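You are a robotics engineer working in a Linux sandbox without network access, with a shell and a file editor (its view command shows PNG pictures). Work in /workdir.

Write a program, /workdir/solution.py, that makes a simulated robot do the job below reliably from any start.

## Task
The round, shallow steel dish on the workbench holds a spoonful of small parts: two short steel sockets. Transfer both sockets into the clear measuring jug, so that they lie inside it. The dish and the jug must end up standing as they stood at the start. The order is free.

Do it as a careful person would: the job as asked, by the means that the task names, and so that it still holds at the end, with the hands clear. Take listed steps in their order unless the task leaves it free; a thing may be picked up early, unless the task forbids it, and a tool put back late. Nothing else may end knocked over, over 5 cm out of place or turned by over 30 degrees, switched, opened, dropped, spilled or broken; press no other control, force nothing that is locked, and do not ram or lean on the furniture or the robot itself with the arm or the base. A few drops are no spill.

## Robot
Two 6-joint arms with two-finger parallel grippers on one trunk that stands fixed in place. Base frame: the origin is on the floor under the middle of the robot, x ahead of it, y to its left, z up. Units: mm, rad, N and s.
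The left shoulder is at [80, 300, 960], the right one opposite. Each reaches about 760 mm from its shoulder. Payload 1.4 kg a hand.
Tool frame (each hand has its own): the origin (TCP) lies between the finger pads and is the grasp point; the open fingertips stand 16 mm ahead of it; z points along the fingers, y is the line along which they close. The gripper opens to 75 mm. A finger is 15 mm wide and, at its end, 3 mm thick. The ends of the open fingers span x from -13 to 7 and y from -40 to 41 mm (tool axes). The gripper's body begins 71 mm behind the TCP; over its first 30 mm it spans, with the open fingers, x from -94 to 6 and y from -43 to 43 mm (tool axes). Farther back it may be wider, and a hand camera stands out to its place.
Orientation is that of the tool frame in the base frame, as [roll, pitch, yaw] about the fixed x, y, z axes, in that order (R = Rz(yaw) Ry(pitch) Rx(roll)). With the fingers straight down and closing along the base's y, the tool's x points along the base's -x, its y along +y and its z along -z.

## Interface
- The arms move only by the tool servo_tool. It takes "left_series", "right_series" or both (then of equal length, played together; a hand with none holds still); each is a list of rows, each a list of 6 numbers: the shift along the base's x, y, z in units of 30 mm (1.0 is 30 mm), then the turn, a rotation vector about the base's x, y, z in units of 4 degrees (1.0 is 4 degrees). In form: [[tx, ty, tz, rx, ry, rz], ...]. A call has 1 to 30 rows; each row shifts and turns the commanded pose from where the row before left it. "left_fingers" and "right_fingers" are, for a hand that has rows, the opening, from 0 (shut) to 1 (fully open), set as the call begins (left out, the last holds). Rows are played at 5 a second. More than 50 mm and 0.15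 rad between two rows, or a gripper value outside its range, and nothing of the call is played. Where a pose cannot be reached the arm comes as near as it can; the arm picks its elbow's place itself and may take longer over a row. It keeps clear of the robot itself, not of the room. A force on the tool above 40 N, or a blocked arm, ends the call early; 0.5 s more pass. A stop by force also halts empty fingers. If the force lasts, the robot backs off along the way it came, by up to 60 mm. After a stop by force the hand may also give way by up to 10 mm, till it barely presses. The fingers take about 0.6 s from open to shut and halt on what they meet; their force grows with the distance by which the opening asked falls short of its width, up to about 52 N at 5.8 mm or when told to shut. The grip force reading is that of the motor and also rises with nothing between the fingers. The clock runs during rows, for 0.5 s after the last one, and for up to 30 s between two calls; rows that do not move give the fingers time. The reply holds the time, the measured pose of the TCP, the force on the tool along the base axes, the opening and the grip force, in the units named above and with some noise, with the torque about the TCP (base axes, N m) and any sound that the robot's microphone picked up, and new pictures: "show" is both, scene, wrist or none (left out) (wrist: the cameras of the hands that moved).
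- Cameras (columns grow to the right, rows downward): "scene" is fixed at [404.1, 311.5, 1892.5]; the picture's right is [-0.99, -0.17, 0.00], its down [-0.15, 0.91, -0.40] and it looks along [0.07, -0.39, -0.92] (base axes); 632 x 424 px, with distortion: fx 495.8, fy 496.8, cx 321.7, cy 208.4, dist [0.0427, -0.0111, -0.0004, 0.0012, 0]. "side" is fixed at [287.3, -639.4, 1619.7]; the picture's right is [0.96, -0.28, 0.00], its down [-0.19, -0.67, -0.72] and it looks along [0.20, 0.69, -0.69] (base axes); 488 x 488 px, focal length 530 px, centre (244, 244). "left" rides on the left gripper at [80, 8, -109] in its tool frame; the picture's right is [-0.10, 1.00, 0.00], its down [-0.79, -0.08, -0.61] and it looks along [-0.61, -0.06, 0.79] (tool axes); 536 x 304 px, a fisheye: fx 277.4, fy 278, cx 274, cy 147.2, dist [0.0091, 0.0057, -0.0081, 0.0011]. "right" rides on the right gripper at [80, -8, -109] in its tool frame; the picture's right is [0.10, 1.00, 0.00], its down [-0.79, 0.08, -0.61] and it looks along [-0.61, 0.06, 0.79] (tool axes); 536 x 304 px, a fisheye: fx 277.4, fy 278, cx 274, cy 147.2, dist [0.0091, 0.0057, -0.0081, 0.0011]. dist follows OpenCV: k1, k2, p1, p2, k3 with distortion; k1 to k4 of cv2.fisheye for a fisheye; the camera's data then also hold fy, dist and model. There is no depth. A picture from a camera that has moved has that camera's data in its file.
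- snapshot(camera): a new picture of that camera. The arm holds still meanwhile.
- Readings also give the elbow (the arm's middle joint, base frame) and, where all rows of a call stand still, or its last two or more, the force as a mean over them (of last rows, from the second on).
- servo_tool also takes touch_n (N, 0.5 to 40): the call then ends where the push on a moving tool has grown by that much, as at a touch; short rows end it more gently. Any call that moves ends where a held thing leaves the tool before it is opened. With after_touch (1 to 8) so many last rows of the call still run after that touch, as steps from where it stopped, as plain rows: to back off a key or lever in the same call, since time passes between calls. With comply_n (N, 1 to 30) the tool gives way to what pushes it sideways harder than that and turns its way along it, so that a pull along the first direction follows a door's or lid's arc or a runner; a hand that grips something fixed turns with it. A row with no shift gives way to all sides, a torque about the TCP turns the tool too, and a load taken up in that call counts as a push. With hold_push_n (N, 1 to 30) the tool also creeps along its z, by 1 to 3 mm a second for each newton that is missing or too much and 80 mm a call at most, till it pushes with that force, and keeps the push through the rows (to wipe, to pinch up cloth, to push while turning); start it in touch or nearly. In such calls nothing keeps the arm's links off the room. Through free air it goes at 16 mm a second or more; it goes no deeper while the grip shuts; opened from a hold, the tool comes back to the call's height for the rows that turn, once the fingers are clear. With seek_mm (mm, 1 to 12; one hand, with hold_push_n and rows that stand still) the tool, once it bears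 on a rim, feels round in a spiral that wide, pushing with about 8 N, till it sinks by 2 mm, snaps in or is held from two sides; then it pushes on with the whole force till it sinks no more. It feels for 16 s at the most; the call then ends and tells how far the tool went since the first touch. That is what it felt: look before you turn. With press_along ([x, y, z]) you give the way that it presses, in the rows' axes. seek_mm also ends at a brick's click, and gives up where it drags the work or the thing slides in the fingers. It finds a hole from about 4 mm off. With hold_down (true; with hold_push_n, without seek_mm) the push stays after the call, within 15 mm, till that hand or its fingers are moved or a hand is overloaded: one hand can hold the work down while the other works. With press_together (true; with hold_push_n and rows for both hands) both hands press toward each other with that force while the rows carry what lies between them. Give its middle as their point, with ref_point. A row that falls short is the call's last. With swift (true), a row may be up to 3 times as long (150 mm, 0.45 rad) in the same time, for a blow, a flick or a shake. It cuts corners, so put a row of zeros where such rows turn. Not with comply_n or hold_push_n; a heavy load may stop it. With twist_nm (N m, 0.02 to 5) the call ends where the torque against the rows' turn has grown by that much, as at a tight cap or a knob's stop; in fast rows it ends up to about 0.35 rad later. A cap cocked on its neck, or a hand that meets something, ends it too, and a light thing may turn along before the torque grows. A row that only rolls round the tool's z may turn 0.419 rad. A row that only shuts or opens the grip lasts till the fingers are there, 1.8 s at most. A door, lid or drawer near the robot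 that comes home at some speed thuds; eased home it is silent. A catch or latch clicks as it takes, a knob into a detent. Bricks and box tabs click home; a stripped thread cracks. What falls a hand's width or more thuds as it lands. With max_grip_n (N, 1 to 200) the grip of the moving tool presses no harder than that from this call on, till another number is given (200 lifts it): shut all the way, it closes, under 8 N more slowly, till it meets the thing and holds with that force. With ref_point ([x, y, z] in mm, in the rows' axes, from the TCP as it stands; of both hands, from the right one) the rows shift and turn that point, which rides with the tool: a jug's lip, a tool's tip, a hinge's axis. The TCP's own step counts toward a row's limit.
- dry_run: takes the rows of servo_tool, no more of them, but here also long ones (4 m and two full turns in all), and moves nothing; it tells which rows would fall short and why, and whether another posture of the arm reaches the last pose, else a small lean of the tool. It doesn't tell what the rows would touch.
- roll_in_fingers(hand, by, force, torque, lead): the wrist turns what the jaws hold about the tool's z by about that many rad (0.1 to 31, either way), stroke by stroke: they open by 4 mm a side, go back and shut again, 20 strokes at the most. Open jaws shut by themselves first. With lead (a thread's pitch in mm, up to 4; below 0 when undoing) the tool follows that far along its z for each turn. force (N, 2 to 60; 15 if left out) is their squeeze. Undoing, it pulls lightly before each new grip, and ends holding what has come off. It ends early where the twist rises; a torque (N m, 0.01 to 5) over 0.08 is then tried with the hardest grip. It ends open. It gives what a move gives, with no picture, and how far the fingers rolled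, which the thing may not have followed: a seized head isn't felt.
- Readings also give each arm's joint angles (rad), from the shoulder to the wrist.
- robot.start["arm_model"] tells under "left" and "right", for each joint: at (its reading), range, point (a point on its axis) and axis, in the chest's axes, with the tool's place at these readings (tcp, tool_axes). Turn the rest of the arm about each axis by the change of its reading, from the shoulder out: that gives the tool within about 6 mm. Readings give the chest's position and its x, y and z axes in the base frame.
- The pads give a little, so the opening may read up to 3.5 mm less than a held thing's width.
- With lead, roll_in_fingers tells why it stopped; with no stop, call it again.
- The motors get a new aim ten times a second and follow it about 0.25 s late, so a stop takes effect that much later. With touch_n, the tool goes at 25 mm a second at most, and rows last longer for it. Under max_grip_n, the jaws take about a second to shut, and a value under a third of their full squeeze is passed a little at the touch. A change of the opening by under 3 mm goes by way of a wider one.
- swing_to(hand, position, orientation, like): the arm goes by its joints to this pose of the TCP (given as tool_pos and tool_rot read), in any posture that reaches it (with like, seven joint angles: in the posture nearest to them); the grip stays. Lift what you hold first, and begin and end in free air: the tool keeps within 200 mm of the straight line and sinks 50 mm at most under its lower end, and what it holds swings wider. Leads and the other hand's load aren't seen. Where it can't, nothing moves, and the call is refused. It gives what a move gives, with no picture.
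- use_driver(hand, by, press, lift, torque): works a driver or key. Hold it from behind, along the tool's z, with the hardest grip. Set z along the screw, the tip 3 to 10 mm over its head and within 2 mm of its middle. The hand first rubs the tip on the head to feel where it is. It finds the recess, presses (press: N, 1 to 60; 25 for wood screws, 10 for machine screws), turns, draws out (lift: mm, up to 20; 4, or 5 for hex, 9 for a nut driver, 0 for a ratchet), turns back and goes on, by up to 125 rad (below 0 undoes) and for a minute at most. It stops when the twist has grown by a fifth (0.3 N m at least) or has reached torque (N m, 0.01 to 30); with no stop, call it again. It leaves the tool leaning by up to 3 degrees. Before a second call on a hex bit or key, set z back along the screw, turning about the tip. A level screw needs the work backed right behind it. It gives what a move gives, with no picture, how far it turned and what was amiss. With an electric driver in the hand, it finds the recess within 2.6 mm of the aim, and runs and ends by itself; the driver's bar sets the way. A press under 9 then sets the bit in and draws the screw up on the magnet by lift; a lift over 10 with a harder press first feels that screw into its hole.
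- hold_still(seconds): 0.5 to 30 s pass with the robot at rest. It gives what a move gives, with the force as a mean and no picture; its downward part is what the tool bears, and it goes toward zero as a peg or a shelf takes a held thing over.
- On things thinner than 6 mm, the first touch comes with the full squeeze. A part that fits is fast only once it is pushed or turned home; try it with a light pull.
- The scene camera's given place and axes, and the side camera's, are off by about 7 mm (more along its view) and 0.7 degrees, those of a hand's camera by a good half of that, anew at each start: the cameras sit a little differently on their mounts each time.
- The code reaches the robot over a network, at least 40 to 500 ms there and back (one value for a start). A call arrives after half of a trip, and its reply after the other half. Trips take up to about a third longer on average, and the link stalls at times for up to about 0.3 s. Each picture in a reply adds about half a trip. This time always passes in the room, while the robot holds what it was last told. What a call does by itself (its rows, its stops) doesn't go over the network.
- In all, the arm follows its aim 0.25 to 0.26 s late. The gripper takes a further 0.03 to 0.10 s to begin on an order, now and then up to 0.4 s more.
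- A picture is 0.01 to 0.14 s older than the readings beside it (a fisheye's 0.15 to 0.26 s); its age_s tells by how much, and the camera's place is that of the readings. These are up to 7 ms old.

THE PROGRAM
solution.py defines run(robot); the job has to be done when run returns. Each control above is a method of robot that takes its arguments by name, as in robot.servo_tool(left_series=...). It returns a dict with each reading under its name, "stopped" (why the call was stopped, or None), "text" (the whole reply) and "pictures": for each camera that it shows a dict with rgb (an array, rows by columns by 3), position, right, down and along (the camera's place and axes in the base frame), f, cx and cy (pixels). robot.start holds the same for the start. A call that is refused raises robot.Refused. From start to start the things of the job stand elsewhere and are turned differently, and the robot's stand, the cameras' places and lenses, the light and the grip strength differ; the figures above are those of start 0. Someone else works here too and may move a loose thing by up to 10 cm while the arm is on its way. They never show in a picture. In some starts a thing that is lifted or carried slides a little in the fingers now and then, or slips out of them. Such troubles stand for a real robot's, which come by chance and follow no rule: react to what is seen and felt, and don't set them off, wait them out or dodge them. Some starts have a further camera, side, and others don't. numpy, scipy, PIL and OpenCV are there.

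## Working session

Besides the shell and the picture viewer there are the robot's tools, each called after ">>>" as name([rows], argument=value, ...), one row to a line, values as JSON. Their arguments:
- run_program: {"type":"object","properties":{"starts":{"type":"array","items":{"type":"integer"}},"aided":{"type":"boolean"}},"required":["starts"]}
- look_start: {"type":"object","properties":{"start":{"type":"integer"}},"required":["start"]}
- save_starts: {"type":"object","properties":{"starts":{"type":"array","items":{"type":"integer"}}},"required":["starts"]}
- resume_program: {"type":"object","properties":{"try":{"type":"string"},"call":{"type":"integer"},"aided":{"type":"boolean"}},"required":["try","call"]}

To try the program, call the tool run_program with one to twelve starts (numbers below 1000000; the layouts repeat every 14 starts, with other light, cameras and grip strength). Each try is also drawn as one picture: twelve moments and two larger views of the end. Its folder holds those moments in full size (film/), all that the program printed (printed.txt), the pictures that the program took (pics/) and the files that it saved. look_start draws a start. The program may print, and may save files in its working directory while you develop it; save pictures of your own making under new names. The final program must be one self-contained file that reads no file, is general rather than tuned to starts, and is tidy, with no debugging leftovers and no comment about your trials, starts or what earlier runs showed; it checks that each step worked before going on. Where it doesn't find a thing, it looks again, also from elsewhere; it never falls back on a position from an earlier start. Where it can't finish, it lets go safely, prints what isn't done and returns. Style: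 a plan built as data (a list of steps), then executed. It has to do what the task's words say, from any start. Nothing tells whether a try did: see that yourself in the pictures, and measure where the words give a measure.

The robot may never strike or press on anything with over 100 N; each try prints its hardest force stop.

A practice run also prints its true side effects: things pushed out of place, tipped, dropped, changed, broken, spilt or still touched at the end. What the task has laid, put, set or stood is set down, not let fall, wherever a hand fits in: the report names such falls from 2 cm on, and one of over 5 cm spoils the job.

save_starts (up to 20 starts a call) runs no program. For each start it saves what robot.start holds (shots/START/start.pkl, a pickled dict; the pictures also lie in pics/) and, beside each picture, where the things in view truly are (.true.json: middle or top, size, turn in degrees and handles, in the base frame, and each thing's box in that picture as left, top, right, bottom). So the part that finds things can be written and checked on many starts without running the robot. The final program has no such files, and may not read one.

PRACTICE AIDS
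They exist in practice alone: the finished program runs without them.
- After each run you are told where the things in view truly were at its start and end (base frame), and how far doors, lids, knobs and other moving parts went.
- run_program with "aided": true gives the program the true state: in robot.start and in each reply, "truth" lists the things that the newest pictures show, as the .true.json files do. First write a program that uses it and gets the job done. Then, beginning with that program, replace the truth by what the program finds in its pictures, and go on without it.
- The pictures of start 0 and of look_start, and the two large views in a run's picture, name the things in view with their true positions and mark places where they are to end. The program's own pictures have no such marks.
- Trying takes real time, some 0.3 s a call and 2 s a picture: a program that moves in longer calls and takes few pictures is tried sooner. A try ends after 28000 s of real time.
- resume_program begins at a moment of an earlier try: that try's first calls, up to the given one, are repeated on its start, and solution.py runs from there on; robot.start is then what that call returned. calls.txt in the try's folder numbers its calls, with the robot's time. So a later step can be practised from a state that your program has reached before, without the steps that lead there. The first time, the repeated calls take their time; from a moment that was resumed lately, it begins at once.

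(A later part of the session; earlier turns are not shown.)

```bash
cd /workdir && python dev/gr.py '016_start[56][7034]' | grep -v "S \[\[\[[0-9.,]*\],1\." | sed -e 's/S \[\[\[[^]]*\],[^]]*\]\]//' -e 's/,891.0//g' | awk '!s[substr($0,1,30) substr($0,length($0)-20)]++' | cut -c1-300; grep -h STAGED runs/016_*/trace.txt | tr '\n' ' '
```

```text
/workdir/runs/016_start57
[([622,-81,895],76),([655,55,890],90)]  stray [[658.0,64.0],0.78] spot [[[-1.0,8.0,11.0],0.62]] G[649.5 67.3 897.1] 56.0 15.0 swing 0.0 spot [[[-10.0,5.0,11.0],0.48],[[-4.0,2.0,11.0],0.48]] at[650.9  66.9 894.9] L46 gap 0.1 !grip no socket is between
[([622,-81,895],76),([666,54,890],90)]  stray [[670.0,64.0],0.79] spot [[[-2.5,8.0,11.0],0.64]] G[659.4 62.6 894.2] 56.0 15.0 swing 0.51 spot [[[0.5,-4.0,11.0],0.6],[[11.0,3.5,11.0],0.64]] at[660.4  62.6 895.9] L52 gap 32.9 !grip no socket is between
[([625,-82,895],76),([667,56,890],90)]  stray [[670.0,66.0],0.8] spot [[[-2.5,8.0,11.0],0.62]] G[662.1 71.6 892.8] 56.0 15.0 swing -0.25 spot [[[-7.0,6.5,11.0],0.5],[[-5.5,2.0,11.0],0.5]] at[662.3  63.8 894.2] L48 gap 0.1 !grip no socket is between
[([625,-82,895],76),([690,37,890],90)]  stray [[694.0,46.0],0.79] !plan_grasp the socket is o
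/workdir/runs/016_start60
[([630,-147,895],90),([552,-44,890],90)]  stray [[546.0,-38.0],0.82] spot [[[-4.0,-16.0,11.0],0.79]] G[540.4 -34.1 898.1] 56.0 15.0 swing 0.0 spot [[[-1.0,-2.5,11.0],0.79],[[2.0,-2.5,11.0],0.76]] at[541.  -38.9 904.8] L38 gap 27.4 !lift a move ended early: s
[([630,-147,895],90),([567,47,890],90)]  stray [[560.0,48.0],0.77] !plan_grasp the hand camera spot [[[33.5,5.0,11.0],0.24]] G[555.6 50.2 898.6] 56.0 0.0 swing 0.0
[([630,-147,895],90),([567,47,890],90)]  stray [[560.0,48.0],0.77] !plan_grasp the hand camera spot [[[33.5,5.0,11.0],0.26]] G[556.1 49.9 898.7] 56.0 0.0 swing 0.0
/workdir/runs/016_start63
[([641,83,891],90),([555,-103,894],90)]  stray [[638.0,78.0],0.78] spot [[[6.5,-8.5,11.0],0.54]] G[630.8 79.7 897.9] 54.0 13.0 swing 0.0 spot [[[3.5,-1.0,11.0],0.5],[[6.5,-4.0,11.0],0.48]] at[634.5  84.8 899.7] L36 gap 25.0 !carry staged drop
[([612,80,891],90),([555,-103,894],90)]  stray [[610.0,74.0],0.78] spot [[[5.0,-7.0,11.0],0.59]] G[604.9 76.1 898.4] 56.0 15.0 swing 0.0 spot [[[0.5,0.5,11.0],0.57],[[5.0,-2.5,11.0],0.53]] at[606.7  77.2 900.9] L34 gap 25.2 !carry staged drop
[([644,24,891],90),([555,-103,894],90)]  stray [[654.0,14.0],0.75] spot [[[18.5,-11.5,11.0],0.37]] G[644.8 18.4 896.5] 56.0 15.0 swing -0.0 !close_in the hand camera d spot [[[11.0,-5.5,11.0],0.4],[[33.5,-10.0,11.0],0.19]]
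[([644,24,891],90),([555,-103,894],90)]  stray [[654.0,14.0],0.75] spot [[[18.5,-10.0,11.0],0.38]] G[644.8 18.4 896.5] 56.0 15.0 swing -0.0 !close_in the hand camera d spot [[[11.0,-5.5,11.0],0.39],[[33.5,-10.0,11.0],0.16]]
[([644,24,891],90),([555,-103,894],90)]  stray [[654.0,14.0],0.75] spot [[[17.0,-11.5,11.0],0.39]] G[644.8 18.4 896.5] 56.0 15.0 swing -0.0 !close_in a move ended earl spot [[[12.5,-4.0,11.0],0.39]]
[([644,24,891],90),([555,-103,894],90)]  stray [[654.0,14.0],0.75] spot [[[18.5,-7.0,11.0],0.38]] G[644.8 18.4 896.5] 56.0 15.0 swing -0.0 !close_in the hand camera d spot [[[14.0,-4.0,11.0],0.38],[[32.0,-11.5,11.0],0.2]]
[([644,24,891],90),([555,-103,894],90)]  stray [[654.0,14.0],0.75] spot [[[18.5,-10.0,11.0],0.35]] G[644.8 18.4 896.5] 56.0 15.0 swing -0.0 !close_in the hand camera d spot [[[11.0,-1.0,11.0],0.39],[[33.5,-8.5,11.0],0.15]]
[([644,24,891],90),([555,-103,894],90)]  stray [[654.0,14.0],0.75] spot [[[18.5,-10.0,11.0],0.35]] G[644.8 18.4 896.5] 56.0 15.0 swing -0.0 !close_in the hand camera d spot [[[11.0,-4.0,11.0],0.39],[[-32.5,12.5,11.0],0.15]]
[([644,24,891],90),([555,-103,894],90)]  stray [[654.0,14.0],0.75] spot [[[21.5,-11.5,11.0],0.37]] G[644.8 18.4 896.5] 56.0 15.0 swing -0.0 !close_in the hand camera d spot [[[11.0,-2.5,11.0],0.4],[[33.5,-10.0,11.0],0.21]]
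[([644,24,891],90),([555,-103,894],90)]  stray [[654.0,14.0],0.76] spot [[[20.0,-11.5,11.0],0.37]] G[644.8 18.4 896.5] 56.0 15.0 swing -0.0 spot [[[14.0,-4.0,11.0],0.38],[[32.0,-13.0,11.0],0.3]] at[585.2  45.5 900.3] L45 gap 55.6 !grip a move ended early: s !look_for_sockets the dish
[([644,24,891],90),([555,-103,894],90)] S 
/workdir/runs/016_start64
[([614,66,891],90),([568,-126,894],90)]  stray [[624.0,78.0],0.8] spot [[[6.5,9.5,11.0],0.63]] G[618.3 80.3 898.3] 56.0 15.0 swing -0.0 spot [[[-1.0,-4.0,11.0],0.6],[[5.0,-5.5,11.0],0.56]] at[620.2  80.4 899.3] L36 gap 28.2 !carry staged drop
[([617,83,891],76),([568,-126,894],90)]  stray [[636.0,88.0],0.81] spot [[[-2.5,11.0,11.0],0.4]] G[629.6 90.3 898.1] 56.0 15.0 swing 0.0 spot [[[-2.5,-1.0,11.0],0.7],[[2.0,-2.5,11.0],0.71]] at[631.1  89.1 900.2] L38 gap 25.1 !carry staged drop
[([601,12,891],90),([568,-126,894],90)]  stray [[618.0,22.0],0.8] spot [[[11.0,11.0,11.0],0.55]] G[614.4 31.6 896.5] 56.0 15.0 swing -0.76 spot [[[-4.0,-16.0,11.0],0.51],[[-1.0,-5.5,11.0],0.48]] at[619.6  27.6 898.8] L50 gap 13.3 !grip no socket is between
[([612,21,891],90),([568,-126,894],90)]  stray [[630.0,32.0],0.81] spot [[[9.5,12.5,11.0],0.59]] G[624.6 39.3 895.1] 56.0 15.0 swing -0.51 spot [[[-4.0,-10.0,11.0],0.62],[[2.0,-7.0,11.0],0.59]] at[628.7  36.6 899.3] L46 gap 12.8 !grip no socket is between
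[([620,34,891],90),([568,-126,894],90)]  stray [[638.0,44.0],0.82] spot [[[9.5,14.0,11.0],0.6]] G[632.5 51.2 893.1] 56.0 15.0 swing -0.51 spot [[[-7.0,-7.0,11.0],0.61],[[6.5,-10.0,11.0],0.58]] at[637.4  49.  898.9] L46 gap 12.9 !grip no socket is between
[([629,47,891],90),([568,-126,894],90)]  stray [[646.0,58.0],0.8] spot [[[11.0,12.5,11.0],0.6]] G[638.7 61. 893.6] 56.0 15.0 swing 0.0 spot [[[-2.5,-2.5,11.0],0.62],[[2.0,-5.5,11.0],0.57]] at[642.3  60.9 897.9] L42 gap 27.0
STAGED drop at [ 563.3   23.3 1082.6] STAGED drop at [ 628.1  102.7 1080. ] STAGED drop at [ 585.4  -80.9 1082. ] STAGED drop at [ 605.6   -3.  1080.3] STAGED drop at [ 603.6   83.7 1083. ] STAGED drop at [ 604.8   80.4 1071.6] STAGED drop at [ 596.4   39.7 1078.2] STAGED drop at [ 613.1  110.1 1078.3] STAGED drop at [ 613.6  104.1 1073.1] STAGED drop at [ 613.7   91.  1076.7] 
```

```bash
cd /workdir && grep -n -B5 -A3 "STOP" runs/016_start63/trace.txt | cut -c1-170
```

```text
150-   plan_grasp l 274.6 at [ 358.3  160.5 1018.9] trail [ 0.8  3.6 -1.1] lean 20 q4 1.599 F [0.0, 0.5, -1.6] gap 74.5   [([644.0, 24.0, 891.0], 90), ([555.0, -103.0, 89
151-   plan_grasp l 277.9 at [589.5  47.7 986.9] trail [-1.3  3.2  5.4] lean 42 q4 0.826 F [-2.1, 2.0, 0.0] gap 74.5   [([644.0, 24.0, 891.0], 90), ([555.0, -103.0, 894.0
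152-plan_grasp {'spot': [[[17.0, -11.5, 11.0], 0.39]]} drift [-14.4  12.8  -0. ]
153-   grasp [644.8  18.4 896.5] 56.0 15.0 swing -0.0
154-   close_in l 280.0 at [613.3  37.9 961.5] trail [-0.   4.3  5. ] lean 50 q4 0.85 F [-4.9, 3.1, -0.1] gap 55.7   [([644.0, 24.0, 891.0], 90), ([555.0, -103.0, 894.0],
155:   close_in l 281.7 at [616.5  36.1 902.9] trail [0. 0. 0.] lean 45 q4 0.576 F [8.7, -3.2, 2.7] gap 55.7 STOP stopped in row 6 (left hand): the force on the tool pass
156-TROUBLE close_in a move ended early: stopped in row 6 (left hand): the force on the tool passed its limit at 40 N (the readings are from after the stop); the commande
157-close_in {'spot': [[[12.5, -4.0, 11.0], 0.39]]} drift [-26.9  16.8  -0. ]
158-   withdraw l 285.4 at [616.2  36.9 989.3] trail [ -0.3   0.8 -10.7] lean 57 q4 0.819 F [7.7, -3.8, 1.5] gap 55.7   [([644.0, 24.0, 891.0], 90), ([555.0, -103.0, 894.
--
266-plan_grasp {'spot': [[[20.0, -11.5, 11.0], 0.37]]} drift [-14.6  16.8   0.1]
267-   grasp [644.8  18.4 896.5] 56.0 15.0 swing -0.0
268-   close_in l 496.8 at [612.5  37.1 960.3] trail [-0.7  3.4  3.8] lean 50 q4 0.838 F [-4.2, 1.9, 0.4] gap 55.6   [([644.0, 24.0, 891.0], 90), ([555.0, -103.0, 894.0],
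269-   close_in l 498.7 at [607.4  37.7 900.6] trail [ 4.6 -1.4 32.5] lean 40 q4 0.56 F [-8.3, 3.3, 4.7] gap 55.6   [([644.0, 24.0, 891.0], 90), ([555.0, -103.0, 894.0], 
270-close_in {'spot': [[[14.0, -4.0, 11.0], 0.38], [[32.0, -13.0, 11.0], 0.3]]} drift [-60.6  33.8   0.1]
271:   grip l 501.4 at [585.2  45.5 900.3] trail [0. 0. 0.] lean 45 q4 0.421 F [-21.2, 8.6, 13.4] gap 55.6 STOP stopped in row 10 (left hand): the arm was blocked (hand o
272-TROUBLE grip a move ended early: stopped in row 10 (left hand): the arm was blocked (hand on something outside); the commanded pose is now the measured one
273-   withdraw l 505.2 at [585.1  45.3 990.8] trail [-0.1 -0.2 -9.2] lean 59 q4 0.834 F [7.9, -3.0, 0.9] gap 55.6   [([644.0, 24.0, 891.0], 90), ([555.0, -103.0, 894.0],
274-   withdraw l 508.5 at [ 360.5  154.9 1014.1] trail [ 3.5 -1.1 -5.9] lean 20 q4 1.258 F [4.9, -1.6, 2.8] gap 55.6   [([644.0, 24.0, 891.0], 90), ([555.0, -103.0, 894.
```

```bash
cd /workdir; wc -l src/* dev/*; cat src/a_head.py src/b_motion.py
```

```text
     38 src/a_head.py
    188 src/b_motion.py
    199 src/c_camera.py
    178 src/d_find.py
     77 src/e_grasp.py
    250 src/f_job.py
     18 dev/an1.py
     79 dev/base.py
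      3 dev/build.sh
   5335 dev/c.png
     20 dev/cam.py
     63 dev/collect.py
     14 dev/crop.py
     19 dev/data.py
     15 dev/e1.py
     19 dev/e2.py
     31 dev/e3.py
     23 dev/e4.py
     25 dev/e5.py
     14 dev/e6.py
     25 dev/e7.py
     22 dev/e8.py
     27 dev/e9.py
     22 dev/fing.py
     61 dev/fit.py
     35 dev/fit2.py
     50 dev/fit3.py
     17 dev/gr.py
     41 dev/harness.py
      9 dev/hook_bench.py
      8 dev/hook_dish.py
      9 dev/jt.py
     46 dev/kin.py
    844 dev/last_build.py
      7 dev/lib.py
     20 dev/ly.py
   3688 dev/m0.png
   4809 dev/m1.png
   5469 dev/m2.png
     17 dev/mont.py
     16 dev/ov.py
     17 dev/r1.py
     13 dev/r2.py
     20 dev/r3.py
     24 dev/s3.py
     40 dev/scene1.py
     34 dev/scene2.py
     11 dev/show.py
     14 dev/sl.py
     13 dev/summ.py
      9 dev/t1.py
      7 dev/v1.py
     16 dev/v2.py
     10 dev/v3.py
     14 dev/v4.py
      9 dev/v5.py
      9 dev/v6.py
  22110 total
"""Transfer the two sockets from the steel dish into the measuring jug.

The scene camera finds the dish and the jug by their circles. The hand camera
is placed against the fingers and the dish's rim, which tells where the hand
truly is, and then finds the sockets. Each socket is gripped, carried over the
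bench, lowered into the jug's mouth and let go.

Lengths are in mm and angles in rad, in the base frame.
"""
import copy
from collections import namedtuple

import cv2
import numpy as np
from scipy.optimize import least_squares
from scipy.spatial.transform import Rotation

UP = np.array([0.0, 0.0, 1.0])

# The things' shapes. A wall is given as (radius, height) of its foot and rim.
BENCH_Z = 880.0
BENCH_MIDDLE, BENCH_HALF = (630, 0), (180, 480)  # the part of it within reach
DISH_FLOOR_R, DISH_FLOOR_Z, DISH_RIM_R, DISH_RIM_Z = 61.0, 894.0, 75.0, 922.0
JUG_RING_R, JUG_RING_Z, JUG_RIM_R, JUG_RIM_Z = 40.3, 885.0, 60.0, 1025.0
SOCKET_R, SOCKET_H = 13.0, 28.0

# A finger's outline: tool x, thickness outward from its inner face, tool z.
FINGER = np.array([(6, 24.1, -50), (6, 7.7, -10.2), (6, 2.6, 17),
                   (-8, 1.4, 17), (-19.4, 1.4, 5), (-38.3, 1.4, -25)])
FULL_OPENING = 75.0
HELD = (16.0, 30.0)   # the finger gap on a socket
INNER_RADIUS = 330.0  # this near its shoulder, a hand is clear of the bench


class Trouble(Exception):
    """A step did not work."""


# ---------------------------------------------------------------- motion

def turn(vector):
    return Rotation.from_rotvec(vector).as_matrix()


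def turn_between(start, end):
    return Rotation.from_matrix(end @ start.T).as_rotvec()


def nearest_rotation(matrix):
    left, _, right = np.linalg.svd(matrix)
    return left @ right


def level(heading):
    return np.array([np.cos(heading), np.sin(heading), 0.0])


def at_height(point, z):
    return np.array([point[0], point[1], z], float)


def apart(a, b):
    """Level distance between points."""
    return np.linalg.norm(np.asarray(a)[..., :2] - np.asarray(b)[..., :2], axis=-1)


def leaning(heading, lean):
    """Tool axes: fingers leaning from straight down toward a heading, closing level."""
    ahead = level(heading)
    side = np.cross(UP, ahead)
    along = np.sin(lean) * ahead - np.cos(lean) * UP
    return np.column_stack([np.cross(side, along), side, along])


class Arm:
    """Kinematics of one arm, from the model that the robot gives."""

    JOINTS = [0, 1, 3, 4, 5, 6]
    LEVER = 200.0  # mm that weigh as much as one rad
    ELBOW = 2
    # With the elbow nearly straight, the joints' friction reads as a large force and stops the arm.
    PLANNED_BEND, LEAST_BEND = 0.75, 0.52

    def __init__(self, start, name):
        model = start["arm_model"][name]
        chest = np.array(start["chest position"])
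        self.rest, self.range, points, axes = (
            np.array(model[key])[self.JOINTS] for key in ("at", "range", "point", "axis"))
        self.range[self.ELBOW, 0] = self.LEAST_BEND
        self.points = points + chest
        self.axes = axes / np.linalg.norm(axes, axis=1, keepdims=True)
        self.tcp = np.array(model["tcp"]) + chest
        self.tool = nearest_rotation(np.array(model["tool_axes"]).T)

    def forward(self, angles):
        """The TCP, the tool's axes and the Jacobian at these joint angles."""
        rot, shift, points, axes = np.eye(3), np.zeros(3), [], []
        joints = turn(self.axes * (angles - self.rest)[:, None])
        for point, axis, joint in zip(self.points, self.axes, joints):
            points.append(rot @ point + shift)
            axes.append(rot @ axis)
            shift = shift + rot @ (point - joint @ point)
            rot = rot @ joint
        tcp = rot @ self.tcp + shift
        jacobian = np.vstack([np.cross(axes, tcp - points).T, self.LEVER * np.transpose(axes)])
        return tcp, rot @ self.tool, jacobian

    def inverse(self, tcp, tool, angles, margin):
        """Joint angles that come nearest to a pose, and how far they fall short."""
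        for _ in range(40):
            now, axes, jacobian = self.forward(angles)
            error = np.r_[tcp - now, self.LEVER * turn_between(axes, tool)]
            if np.linalg.norm(error) < 0.05:
                break
            step = jacobian.T @ np.linalg.solve(jacobian @ jacobian.T + 25 * np.eye(6), error)
            step *= min(1.0, 0.4 / np.abs(step).max())
            angles = np.clip(angles + step, self.range[:, 0] + margin, self.range[:, 1] - margin)
        return angles, np.linalg.norm(error)

    def heading(self, point):
        """The direction from the shoulder to a point."""
        x, y = point[:2] - self.points[0, :2]
        return np.arctan2(y, x)

    def steepest(self, tcp, heading, least, most=1.7, bend=PLANNED_BEND):
        """The least lean at which the arm reaches a point with room to spare, or None."""
        swing = self.heading(tcp) * self.axes[0, 2]
        seed = np.array([swing, 0.8, 0.8, 0.8, np.pi / 2, 0.0])
        for lean in np.arange(least, most, 0.035):
            angles, short = self.inverse(tcp, leaning(heading, lean), seed, 0.06)
            if short < 0.5 and angles[self.ELBOW] > bend:
                return lean
        return None


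class Hand:
    """Moves one hand, in the frame in which the cameras place the things."""

    def __init__(self, robot, name):
        self.robot, self.name = robot, name
        self.arm = Arm(robot.start, name)
        self.reply = robot.start
        self.aim = self.read_pose()
        self.parking = np.array([275.0, np.sign(self.arm.points[0, 1]) * 450, 990.0])
        self.drift = np.zeros(3)  # where the TCP is seen, less where it is read
        self.twist = np.eye(3)    # the same for the tool's axes
        self.mount = None         # how its camera truly sits

    def read(self, key):
        return self.reply[f"{self.name}_{key}"]

    def read_pose(self):
        return np.array(self.read("tool_pos")), Rotation.from_euler("xyz", self.read("tool_rot")).as_matrix()

    @property
    def place(self):
        return self.read_pose()[0] + self.drift

    @property
    def lean(self):
        return np.arccos(np.clip(-self.aim[1][2, 2], -1, 1))

    def play(self, poses, opening=None, still=2, **options):
        """Command poses, one row each."""
        poses = [self.aim] + poses
        rows = [[*(end[0] - start[0]) / 30, *np.degrees(turn_between(start[1], end[1])) / 4]
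                for start, end in zip(poses, poses[1:])]
        options[f"{self.name}_series"] = rows + [[0.0] * 6] * still
        if opening is not None:
            options[f"{self.name}_fingers"] = opening / FULL_OPENING
        self.reply, self.aim = self.robot.servo_tool(**options), poses[-1]
        if self.reply["stopped"] or any("out of reach" in key for key in self.reply):
            # The commanded pose is unsure now, so set it to where the hand stands.
            self.aim = self.read_pose()
            self.robot.swing_to(hand=self.name, position=self.read("tool_pos"),
                                orientation=self.read("tool_rot"), like=self.read("joint angles"))
            raise Trouble(f"a move ended early: {self.reply['stopped'] or 'out of reach'}")

    def move(self, place, tool=None, pace=25.0, **options):
        """Go to a pose with all joints turning evenly, about pace mm a row."""
        tcp = place - self.drift
        tool = self.aim[1] if tool is None else tool
        measured = np.array(self.read("joint angles"))[Arm.JOINTS]
        first, _ = self.arm.inverse(*self.aim, measured, 0.02)
        last, _ = self.arm.inverse(tcp, tool, first, 0.03)
        rows = max(np.linalg.norm(tcp - self.aim[0]) / pace,
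                   np.linalg.norm(turn_between(self.aim[1], tool)) / 0.08)
        shares = np.linspace(0, 1, min(int(rows) + 2, 28))[1:]
        self.play([self.arm.forward(first + share * (last - first))[:2] for share in shares], **options)

    def reach(self, place, least, heading=None, **options):
        """Go to a point with the fingers as steep as the arm allows, leaning away from the shoulder."""
        heading = self.arm.heading(place) if heading is None else heading
        lean = self.arm.steepest(place - self.drift, heading, least)
        if lean is None:
            raise Trouble("a place is out of the arm's reach")
        self.move(place, leaning(heading, lean), **options)

    def rise(self, z, **options):
        """Go straight up to a height, leaning further only as the arm needs."""
        x, y, _ = np.cross(self.aim[1][:, 1], UP)
        if self.place[2] < z - 10:
            self.reach(at_height(self.place, z), self.lean, np.arctan2(y, x), **options)

    def nudge(self, place, share=1.0, **options):
        """Go on toward a point near by, allowing for how far the arm trails its command."""
        self.move(self.aim[0] + self.drift + share * (place - self.place), **options)

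    def grip(self, opening):
        self.play([], opening, still=5)

    def holds(self):
        return HELD[0] < self.read("finger_gap") < HELD[1] and self.read("finger_force") > 10

    def inner(self, point, z):
        """A place on the way from the shoulder to a point, short of the bench."""
        return at_height(self.arm.points[0] + INNER_RADIUS * level(self.arm.heading(point)), z)

    def park(self):
        """Go beside the trunk, out of the scene camera's view of the bench."""
        self.move(self.parking + self.drift, leaning(self.arm.heading(self.parking), 0.1))

    def is_parked(self):
        return np.linalg.norm(self.read_pose()[0] - self.parking) < 30
```

```bash
cd /workdir; cat src/f_job.py
```

```text
# ---------------------------------------------------------------- the job

SOCKETS = 2
CARRY_Z = 1080.0  # a held socket passes well over the jug's rim


class Job:
    """What is known so far, and the steps that use it."""

    def __init__(self, robot):
        self.robot = robot
        self.hands = [Hand(robot, name) for name in ("right", "left")]
        self.hand = self.hands[0]
        self.first = None  # the first survey's view, dish and jug
        self.view = self.dish = self.jug = None
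        self.sockets, self.on_bench, self.grasp = [], False, None
        self.in_jug = 0
        self.misses = 0         # grips in a row that caught no socket
        self.doubted = []       # sockets that seemed gone from near by; if found there again, they were not
        self.under_way = False  # a socket has been gripped since the last survey

    # -- helpers

    def must_hold(self):
        if not self.hand.holds():
            raise Trouble("no socket is between the fingers")

    def sight_dish(self, most):
        """The hand's newest view, after correcting the hand's pose by the dish's rim; None without the rim."""
        hand = self.hand
        view = hand_view(hand)
        change = fit_to_dish(view, self.dish)
        if change is None:
            return None
        shift = change[:3] + (turn(change[3:]) - np.eye(3)) @ (hand.place - view.eye)
        DEBUG['shift']=DEBUG.get('shift',[])+[np.linalg.norm(shift)]
        if np.linalg.norm(shift) > most:
            raise Trouble("the dish is no longer where it was seen")
        hand.drift, hand.twist = hand.drift + shift, turn(change[3:]) @ hand.twist
        return view.moved(change)

    def sight_stray(self):
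        """Correct the hand's place by where its camera sees the socket on the bench."""
        foot = self.sockets[0].foot
        seen = spot_stray(hand_view(self.hand), foot)
        if seen is None:
            raise Trouble("the hand camera does not see the socket on the bench")
        self.hand.drift = self.hand.drift + at_height(foot - seen, 0)

    def follow_jug(self):
        """Look for the jug in the newest scene picture; tell whether it stands somewhere else now."""
        jug = find_jug(View(self.hand.reply["pictures"]["scene"]))
        if jug is None or apart(jug, self.jug) < 10:
            return False
        self.jug = jug
        return True

    def over_jug(self, z):
        """Where the TCP holds a socket over the jug's mouth."""
        return at_height(self.jug - 20 * level(self.hand.arm.heading(self.jug)), z)

    # -- steps

    def clear_hands(self):
        for hand in self.hands:
            hand.move(hand.place + [-20, 0, 70])
            hand.park()

    def survey(self):
        """Find the dish and the jug, and count a socket that has newly come to lie in the jug."""
        view = View(self.robot.snapshot(camera="scene")["pictures"]["scene"])
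        dish, jug = find_dish(view), find_jug(view)
        if dish is None or jug is None:
            raise Trouble(f"the {'dish' if dish is None else 'jug'} is not seen")
        self.first = self.first or (view, dish, jug)
        if self.under_way:
            points = grid(jug, 70, 1.5, JUG_RING_Z + 12)
            change = change_scores(self.view, view, points, jug - self.jug)
            DEBUG['change']=change[apart(points, jug) < 45].max()
            self.in_jug += int(change[apart(points, jug) < 45].max() > 0.35)
        self.view, self.dish, self.jug, self.under_way = view, dish, jug, False

    def look_for_sockets(self):
        """Look into the dish, from other sides too if it seems empty, and last on the bench."""
        hand = self.hand = min(self.hands, key=lambda hand: apart(hand.arm.points[0], self.dish))
        hand.reach(hand.inner(self.dish, 1020), 0.35, opening=FULL_OPENING)
        dish_seen = self.on_bench = False
        for swing, back in ((0.0, 70), (0.4, 55), (-0.4, 85)):
            heading = hand.arm.heading(self.dish) + swing
            place = at_height(self.dish - back * level(heading), 985)
            if is_clear(hand, place, leaning(heading, 0.6), self.dish, self.jug):
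                hand.reach(place, 0.42, heading, show="wrist")
                view = self.sight_dish(50)
                dish_seen |= view is not None
                self.sockets = find_sockets(view, self.view, self.dish, SOCKETS - self.in_jug) if view else []
                if self.sockets:
                    return
        if not dish_seen:
            raise Trouble("the hand camera does not see the dish")
        view, dish, jug = self.first
        stray = find_stray(view, self.view, (dish, self.dish), (jug, self.jug))
        if stray is None:
            raise Trouble("no socket is seen, in the dish or on the bench")
        self.sockets, self.on_bench = [stray], True

    def plan_grasp(self):
        """Choose the grasp, and bring the hand that makes it to a place short of a socket on the bench."""
        looking = self.hand
        for hand in [looking] + [other for other in self.hands if other is not looking and self.on_bench]:
            self.grasp = choose_grasp(hand, self.sockets, self.dish, self.jug, self.misses)
            if self.grasp:
                break
        else:
            raise Trouble("the socket is out of the hands' reach")
        if self.on_bench:
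            looking.reach(looking.inner(looking.place, 1020), 0.35)
            if hand is not looking:
                looking.park()
                self.hand, hand.drift = hand, looking.drift
            hand.reach(hand.inner(self.grasp.place, 1020), 0.35, opening=FULL_OPENING)
            hand.reach(self.grasp.place - 60 * level(hand.arm.heading(self.grasp.place)) + 85 * UP, 0.42, show="wrist")
            self.sight_stray()

    def close_in(self):
        """Come down by stages, each time correcting the hand's pose and checking that nothing has moved."""
        hand, grasp = self.hand, self.grasp
        ahead = np.cross(grasp.tool[:, 1], UP)
        for back, up in ((35, 60), (13, 37)):
            hand.move(grasp.place - back * ahead + up * UP, grasp.tool, pace=12, opening=grasp.opening, show="wrist")
            if self.on_bench:
                self.sight_stray()
                continue
            view = self.sight_dish(22) or hand_view(hand)
            for socket in self.sockets:
                if is_gone(view, self.dish, socket) and all(apart(socket.foot, foot) > 7 for foot in self.doubted):
                    self.doubted.append(socket.foot)
                    raise Trouble("a socket is no longer where it was seen")

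    def grip(self):
        hand, place = self.hand, self.grasp.place
        self.misses += 1
        hand.nudge(place, pace=6)
        if 3 < np.linalg.norm(hand.place - place) < 13:
            hand.nudge(place, 0.6, pace=3)
        if hand.place[2] > self.sockets[0].foot[2] + 36:
            raise Trouble("the fingers came down on something")
        hand.grip(0)
        self.must_hold()
        self.misses, self.under_way = 0, True

    def lift(self):
        """Raise the socket clear of the dish, then to carrying height, no farther out than the jug stands."""
        hand, shoulder = self.hand, self.hand.arm.points[0]
        hand.rise(DISH_RIM_Z + 50 if hand.place[2] < DISH_RIM_Z + 40 else CARRY_Z, pace=10)
        self.must_hold()
        below = self.grasp.place if self.on_bench else self.dish
        radius = min(apart(point, shoulder) for point in (below, self.over_jug(0)))
        place = at_height(shoulder + radius * level(hand.arm.heading(below)), CARRY_Z)
        hand.reach(place, 0.6, pace=18, show="scene")
        self.must_hold()
        if hand.place[2] < CARRY_Z - 20:
            raise Trouble("the hand has not risen to carrying height")

    def carry(self):
        self.follow_jug()
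        for _ in range(3):
            self.hand.reach(self.over_jug(CARRY_Z), 0.7, pace=18, show="scene")
            self.must_hold()
            if not self.follow_jug():
                return
        raise Trouble("the jug does not stay in one place")

    def release(self):
        """Lower the socket into the jug's mouth, as far as the leaning fingers stay over its rim, and let go."""
        hand = self.hand
        over_rim = max(25 + 6 / np.sin(hand.lean) - 34 / np.tan(hand.lean), 8)
        hand.move(self.over_jug(JUG_RIM_Z + over_rim), pace=8)
        self.must_hold()
        if apart(hand.place, self.over_jug(0)) > 12:
            raise Trouble("the hand is not over the jug's mouth")
        hand.grip(38)

    def withdraw(self):
        """Let go where the hand is, rise clear of everything, and park."""
        hand = self.hand
        if hand.is_parked():
            return
        if hand.read("finger_force") > 10:
            hand.grip(self.grasp.opening)
        hand.rise(CARRY_Z if hand.place[2] > 1000 else 1000, pace=12)
        hand.reach(hand.inner(hand.place, max(hand.place[2], 1020)), 0.35)
        hand.park()

    def confirm(self):
        before = self.in_jug
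        self.survey()
        if self.in_jug == before:
            raise Trouble("the socket is not seen in the jug")

    def put_back(self):
        """Set a socket that is still held down where it was taken from."""
        if self.hand.holds():
            self.lift()
            self.hand.reach(self.grasp.place + 50 * UP, 0.5, pace=12)
            self.hand.move(self.grasp.place, self.grasp.tool, pace=6)


Stage = namedtuple("Stage", "aim steps is_done")

FETCH = [Job.look_for_sockets, Job.plan_grasp, Job.close_in, Job.grip]
DELIVER = [Job.lift, Job.carry, Job.release, Job.withdraw, Job.confirm]
RECOVER = [Job.withdraw, Job.survey]
GIVE_UP = [Job.put_back, Job.withdraw]
MOST_TROUBLES = 14

PLAN = [
    Stage("find the dish and the jug", [Job.clear_hands, Job.survey], lambda job: job.view is not None),
    Stage("pick up the first socket", FETCH, lambda job: job.in_jug + job.hand.holds() >= 1),
    Stage("put the first socket into the jug", DELIVER, lambda job: job.in_jug >= 1),
    Stage("pick up the second socket", FETCH, lambda job: job.in_jug + job.hand.holds() >= 2),
    Stage("put the second socket into the jug", DELIVER, lambda job: job.in_jug >= 2),
]


def attempt(job, steps):
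    """Run steps until one fails; tell whether all worked."""
    for step in steps:
        try:
            step(job)
        except (Trouble, job.robot.Refused) as trouble:
            print(f"{step.__name__}: {trouble}")
            return False
    return True


def stages_left(job):
    return [stage for stage in PLAN if not stage.is_done(job)]


def run(robot):
    """Always work on the first stage that is not done; after a trouble with empty fingers, look anew first."""
    job, troubles, worked = Job(robot), 0, True
    while stages_left(job) and troubles < MOST_TROUBLES:
        worked = attempt(job, stages_left(job)[0].steps if worked or job.hand.holds() else RECOVER)
        troubles += not worked
    if stages_left(job):
        attempt(job, GIVE_UP)
        print("Not done: " + "; ".join(stage.aim for stage in stages_left(job)) + ".")
    else:
        print("Both sockets lie in the jug.")
```

```bash
cd /workdir; cat src/e_grasp.py src/c_camera.py
```

```text
# ---------------------------------------------------------------- choosing a grasp

Grasp = namedtuple("Grasp", "place tool opening room")

FINGER_POINTS = np.vstack([line_edge(FINGER)[:, 0] * [1, side, 1] for side in (0, 1)])
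GRIPPER = [(x, y, z) for z in (-50, -80, -115) for x in (-94, -45, 6) for y in (-62, 0, 62)]
CAMERA = [(x, y, z) for x, z in ((50, -115), (90, -102), (102, -118), (83, -132)) for y in (-22, 22)]
BODY_POINTS = np.array(GRIPPER + CAMERA, float)

# Where the fingertips may go: (short of the socket's middle, above its foot, cost of that choice).
STANDING_TIPS = [(2, 4, 0), (7, 4, 1), (2, 10, 2)]
LYING_TIPS = [(1, 1, 0), (6, 1, 1), (1, 5, 3)]


def off_wall(points, middle, foot, rim):
    """Distance from points to a round wall that runs from foot to rim, each a (radius, height)."""
    section = np.stack([apart(points, middle), points[..., 2]], -1) - foot
    wall = np.subtract(rim, foot)
    share = np.clip(section @ wall / (wall @ wall), 0, 1)
    return np.linalg.norm(section - share[..., None] * wall, axis=-1)


def off_post(points, middle, radius, top):
    """Distance from points to an upright cylinder; below zero inside it."""
    return np.maximum(apart(points, middle) - radius, points[..., 2] - top)


def is_clear(hand, place, tool, dish, jug):
    """Whether the hand's body clears the bench and the dish at a pose, and the jug on its way out to it."""
    body = place + BODY_POINTS @ tool.T
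    way = body - np.arange(0, 300, 20)[:, None, None] * level(hand.arm.heading(place))
    return min(body[:, 2].min() - BENCH_Z, off_post(body, dish, DISH_RIM_R, DISH_RIM_Z).min(),
               off_post(way, jug, JUG_RIM_R, JUG_RIM_Z).min()) > 8


def fit_fingers(place, tool, dish, others):
    """The grasp at about this place that leaves the open fingers most room."""
    spreads, best = np.arange(SOCKET_R - 2, 29), []
    for side in (1, -1):
        finger = FINGER_POINTS + spreads[:, None, None] * [0, 1, 0]
        points = place + (finger * [1, side, 1]) @ tool.T
        gaps = [off_wall(points, dish, (DISH_FLOOR_R, DISH_FLOOR_Z), (DISH_RIM_R, DISH_RIM_Z))]
        gaps += [off_post(points, other.foot, SOCKET_R, other.foot[2] + SOCKET_H) for other in others]
        room = np.minimum(np.minimum.accumulate(np.min(gaps, axis=(0, 2))), spreads - SOCKET_R)
        widest = np.flatnonzero(room > room.max() - 0.5)[-1]
        best.append((max(spreads[widest], SOCKET_R + 2), room[widest]))
    (left, left_room), (right, right_room) = best
    return Grasp(place + tool[:, 1] * (left - right) / 2, tool, left + right, min(left_room, right_room))


def choose_grasp(hand, sockets, dish, jug, misses):
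    """The best grasp on any of the sockets, or None.

    A deep one straight from the shoulder is liked best; after misses, a deeper one from another side.
    """
    liked, deeper, choices = (0.0, 0.5, -0.5)[misses % 3], min(2 * misses, 4), []
    for swing in sorted(np.arange(-0.75, 0.8, 0.25), key=lambda swing: abs(swing - liked)):
        for socket in sockets:
            heading = hand.arm.heading(socket.foot) + swing
            tcp = socket.foot - 8 * level(heading) + 30 * UP - hand.drift
            lean = (hand.arm.steepest(tcp, heading, 0.49, 0.9)
                    or hand.arm.steepest(tcp - 10 * UP, heading, 0.87, 1.05, bend=0.62))
            if lean is None:
                continue
            tool = leaning(heading, lean)
            others = [other for other in sockets if other is not socket]
            for back, height, cost in STANDING_TIPS if socket.standing else LYING_TIPS:
                tip = socket.foot - back * level(heading) + height * UP
                grasp = fit_fingers(tip - tool @ (FINGER[2] * [1, 0, 1]), tool, dish, others)
                if is_clear(hand, grasp.place, tool, dish, jug):
                    merit = min(grasp.room, 7) - cost - 3 * abs(swing - liked)
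                    choices.append((merit, grasp._replace(place=grasp.place - deeper * UP)))
        if choices and max(merit for merit, _ in choices) > 5:
            break
    return max(choices, key=lambda choice: choice[0])[1] if choices else None


# ---------------------------------------------------------------- pictures

class View:
    """A picture with its camera's place and lens."""

    def __init__(self, picture):
        self.rgb = picture["rgb"].astype(np.float32)
        self.eye = np.array(picture["position"], float)
        self.axes = nearest_rotation(np.array([picture[key] for key in ("right", "down", "along")]).T)
        self.focal = np.array([picture["f"], picture.get("fy", picture["f"])])
        self.centre = np.array([picture["cx"], picture["cy"]])
        self.dist = np.array(picture.get("dist", np.zeros(5)), float)
        self.fisheye = picture.get("model") == "fisheye"
        self.hidden = np.zeros(self.rgb.shape[:2], bool)

    def posed(self, eye, axes):
        view = copy.copy(self)
        view.eye, view.axes = eye, axes
        return view

    def moved(self, change):
        """The view with its camera shifted by change[:3] and turned by change[3:]."""
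        return self.posed(self.eye + change[:3], turn(change[3:]) @ self.axes)

    def project(self, points):
        x, y, z = np.moveaxis((points - self.eye) @ self.axes, -1, 0)
        k = self.dist
        if self.fisheye:
            radius = np.hypot(x, y) + 1e-9
            angle = np.arctan2(radius, z)
            scale = angle * np.polyval([k[3], k[2], k[1], k[0], 1], angle ** 2) / radius
            u, v = x * scale, y * scale
        else:
            x, y = x / z, y / z
            square = x * x + y * y
            scale = np.polyval([k[4], k[1], k[0], 1], square)
            u = x * scale + 2 * k[2] * x * y + k[3] * (square + 2 * x * x)
            v = y * scale + 2 * k[3] * x * y + k[2] * (square + 2 * y * y)
        return np.stack([u, v], -1) * self.focal + self.centre

    def channel(self, weights, blur=0.7):
        """A mix of the log colours; NaN where the hand hides the view."""
        image = cv2.GaussianBlur(np.log(self.rgb + 15) @ np.float32(weights), (0, 0), blur)
        image[self.hidden] = np.nan
        return image

    def sample(self, image, points):
        return pixels_at(image, self.project(points))


GREY = (1 / 3, 1 / 3, 1 / 3)
WOODY = (1.0, 0.0, -0.78)  # high on wood, low on steel


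def pixels_at(image, pixels):
    """The image at any array of pixel positions; NaN outside it."""
    flat = pixels.reshape(-1, 2).astype(np.float32)
    padded = np.pad(flat, ((0, -len(flat) % 1024), (0, 0))).reshape(-1, 1024, 2)
    values = cv2.remap(image, padded, None, cv2.INTER_LINEAR, borderValue=np.nan)
    return values.ravel()[:len(flat)].reshape(pixels.shape[:-1])


def grid(middle, half, step, z):
    """Points of a level rectangle; half is its half size, one number or one each for x and y."""
    x, y = (np.arange(-h, h + step / 2, step) + m for m, h in zip(middle, np.broadcast_to(half, 2)))
    return np.stack(np.broadcast_arrays(x[:, None], y[None, :], z), -1)


def peaks(scores, points, count, spacing):
    """The best few (point, score) that lie well apart."""
    scores, points, found = scores.ravel().copy(), points.reshape(-1, 3), []
    for _ in range(count):
        best = scores.argmax()
        found.append((points[best], scores[best]))
        scores[apart(points, points[best]) < spacing] = -np.inf
    return found


# An edge is an array of pairs of points, each pair a short piece along it.

def line_edge(corners):
    pieces = []
    for start, end in zip(corners, corners[1:]):
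        length = np.linalg.norm(end - start)
        for along in np.arange(1, length, 2):
            pieces.append([start + (end - start) * (along + ahead) / length for ahead in (0, 1)])
    return np.array(pieces)


def circle_edge(middle, radius):
    angles = np.linspace(0, 2 * np.pi, 96, endpoint=False)[:, None] + [0, 0.01]
    return middle + radius * np.stack([np.cos(angles), np.sin(angles), 0 * angles], -1)


def edge_pixels(view, edge):
    """An edge's pixels, and the normals that point to its bright side."""
    pixels = view.project(edge)
    along = pixels[:, 1] - pixels[:, 0]
    along /= np.linalg.norm(along, axis=1, keepdims=True)
    return pixels[:, 0], along[:, ::-1] * [-1, 1]


def rise(image, pixels, normals, gap):
    return np.nan_to_num(pixels_at(image, pixels + gap * normals) - pixels_at(image, pixels - gap * normals))


def slide_edge(view, edge, image, span, step, soft):
    """The shift in the picture that suits an edge best, as (score, shift / focal length)."""
    pixels, normals = edge_pixels(view, edge)
    shifts = grid((0, 0), span, step, 0.0).reshape(-1, 3)[:, :2]
    scores = np.tanh(rise(image, pixels + shifts[:, None], normals, max(step, 2.0)) / soft).mean(1)
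    return scores.max(), shifts[scores.argmax()] / view.focal


def fit_edge(view, change, edge, image, spread, reaches, soft):
    """Refine a change of the camera's pose till an edge lies on the picture's; also the share that does."""
    for reach in reaches:
        pixels, normals = edge_pixels(view.moved(change), edge)
        offsets = np.arange(-reach, reach + 0.1, 0.25)
        rises = rise(image, pixels[:, None] + offsets[:, None] * normals[:, None], normals[:, None], 1.0)
        best = (rises * np.exp(-0.5 * (offsets / reach) ** 2)).argmax(1)
        weights = np.sqrt(np.tanh(np.maximum(rises[np.arange(len(best)), best], 0) / soft))
        weights *= np.abs(offsets[best]) < reach
        targets = pixels + offsets[best, None] * normals
        slack = 0.15 * reach + 0.3

        def misses(change):
            return ((view.moved(change).project(edge[:, 0]) - targets) * normals).sum(1)

        def residuals(scaled):
            miss = misses(scaled * spread)
            return np.r_[weights * np.sign(miss) * slack * np.sqrt(np.log1p((miss / slack) ** 2)), 0.7 * scaled]

        change = least_squares(residuals, change / spread, method="lm").x * spread
    return change, np.mean((weights > 0.6) & (np.abs(misses(change)) < 1))


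# ---------------------------------------------------------------- the hand camera

def finger_outlines(opening):
    outline = FINGER + [0, opening / 2, 0]
    return outline, (outline * [1, -1, 1])[::-1]


def fit_mount(view, opening):
    """How the camera truly sits, from the dark fingers in a view in tool axes; None if they are unclear."""
    edge = np.vstack([line_edge(outline) for outline in finger_outlines(opening)])
    image, guesses = view.channel(GREY), []
    for nearer in (-10, -5, 0, 5, 10):
        change = np.r_[view.axes[:, 2] * nearer, 0, 0, 0]
        score, shift = slide_edge(view.moved(change), edge, image, 26, 1.5, 0.45)
        change[:3] -= view.axes[:, :2] @ shift * (125 - nearer)
        guesses.append((score, change))
    score, change = max(guesses, key=lambda guess: guess[0])
    if score < 0.45:
        return None
    return fit_edge(view, change, edge, image, np.repeat([4, 0.004], 3), (5, 3, 2), 0.2)[0]


def hand_view(hand):
    """The hand's newest picture, placed as well as is known, with the fingers masked."""
    view, (tcp, tool), opening = View(hand.reply["pictures"][hand.name]), hand.read_pose(), hand.read("finger_gap")
    view = view.posed((view.eye - tcp) @ tool, tool.T @ view.axes)
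    if hand.mount is None:
        hand.mount = fit_mount(view, opening)
    if hand.mount is None:
        raise Trouble("the hand camera does not show the fingers clearly")
    view = view.moved(hand.mount)
    mask = np.zeros(view.hidden.shape, np.uint8)
    for outline in finger_outlines(opening):
        pixels = view.project(outline)
        pixels = np.vstack([pixels, [pixels[-1, 0], len(mask)], [pixels[0, 0], len(mask)]])
        cv2.fillPoly(mask, [np.round(pixels).astype(np.int32)], 1)
    mask[int(view.project(FINGER[0])[1]):] = 1
    view.hidden = cv2.dilate(mask, np.ones((5, 5), np.uint8)) > 0
    tool = hand.twist @ tool
    return view.posed(hand.place + tool @ view.eye, tool @ view.axes)


def fit_to_dish(view, dish):
    """The change of the camera's pose that puts the dish's rim where it is seen; None if it is not."""
    middle = at_height(dish, DISH_RIM_Z)
    edge, image, guesses = circle_edge(middle, DISH_RIM_R), view.channel(WOODY, 0.8), []
    toward = middle - view.eye
    ahead = at_height(toward, 0) / np.linalg.norm(toward[:2])
    for nearer in (-24, -12, 0, 12, 24):
        for higher in (-20, -10, 0, 10, 20):
            shift = nearer * ahead + higher * UP
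            change = np.r_[shift, np.cross(shift, toward) / (toward @ (toward - shift))]
            guess = view.moved(change)
            score, (u, v) = slide_edge(guess, edge[::2], image, 48, 3.0, 0.17)
            change[3:] += guess.axes @ [v, -u, 0]
            guesses.append((score, change))
    score, change = max(guesses, key=lambda guess: guess[0])
    change, share = fit_edge(view, change, edge, image, np.repeat([15, 0.06], 3), (8, 5, 3, 2), 0.07)
    DEBUG.update(score=score, share=share)
    return change if score > 0.3 and share > 0.4 else None
```

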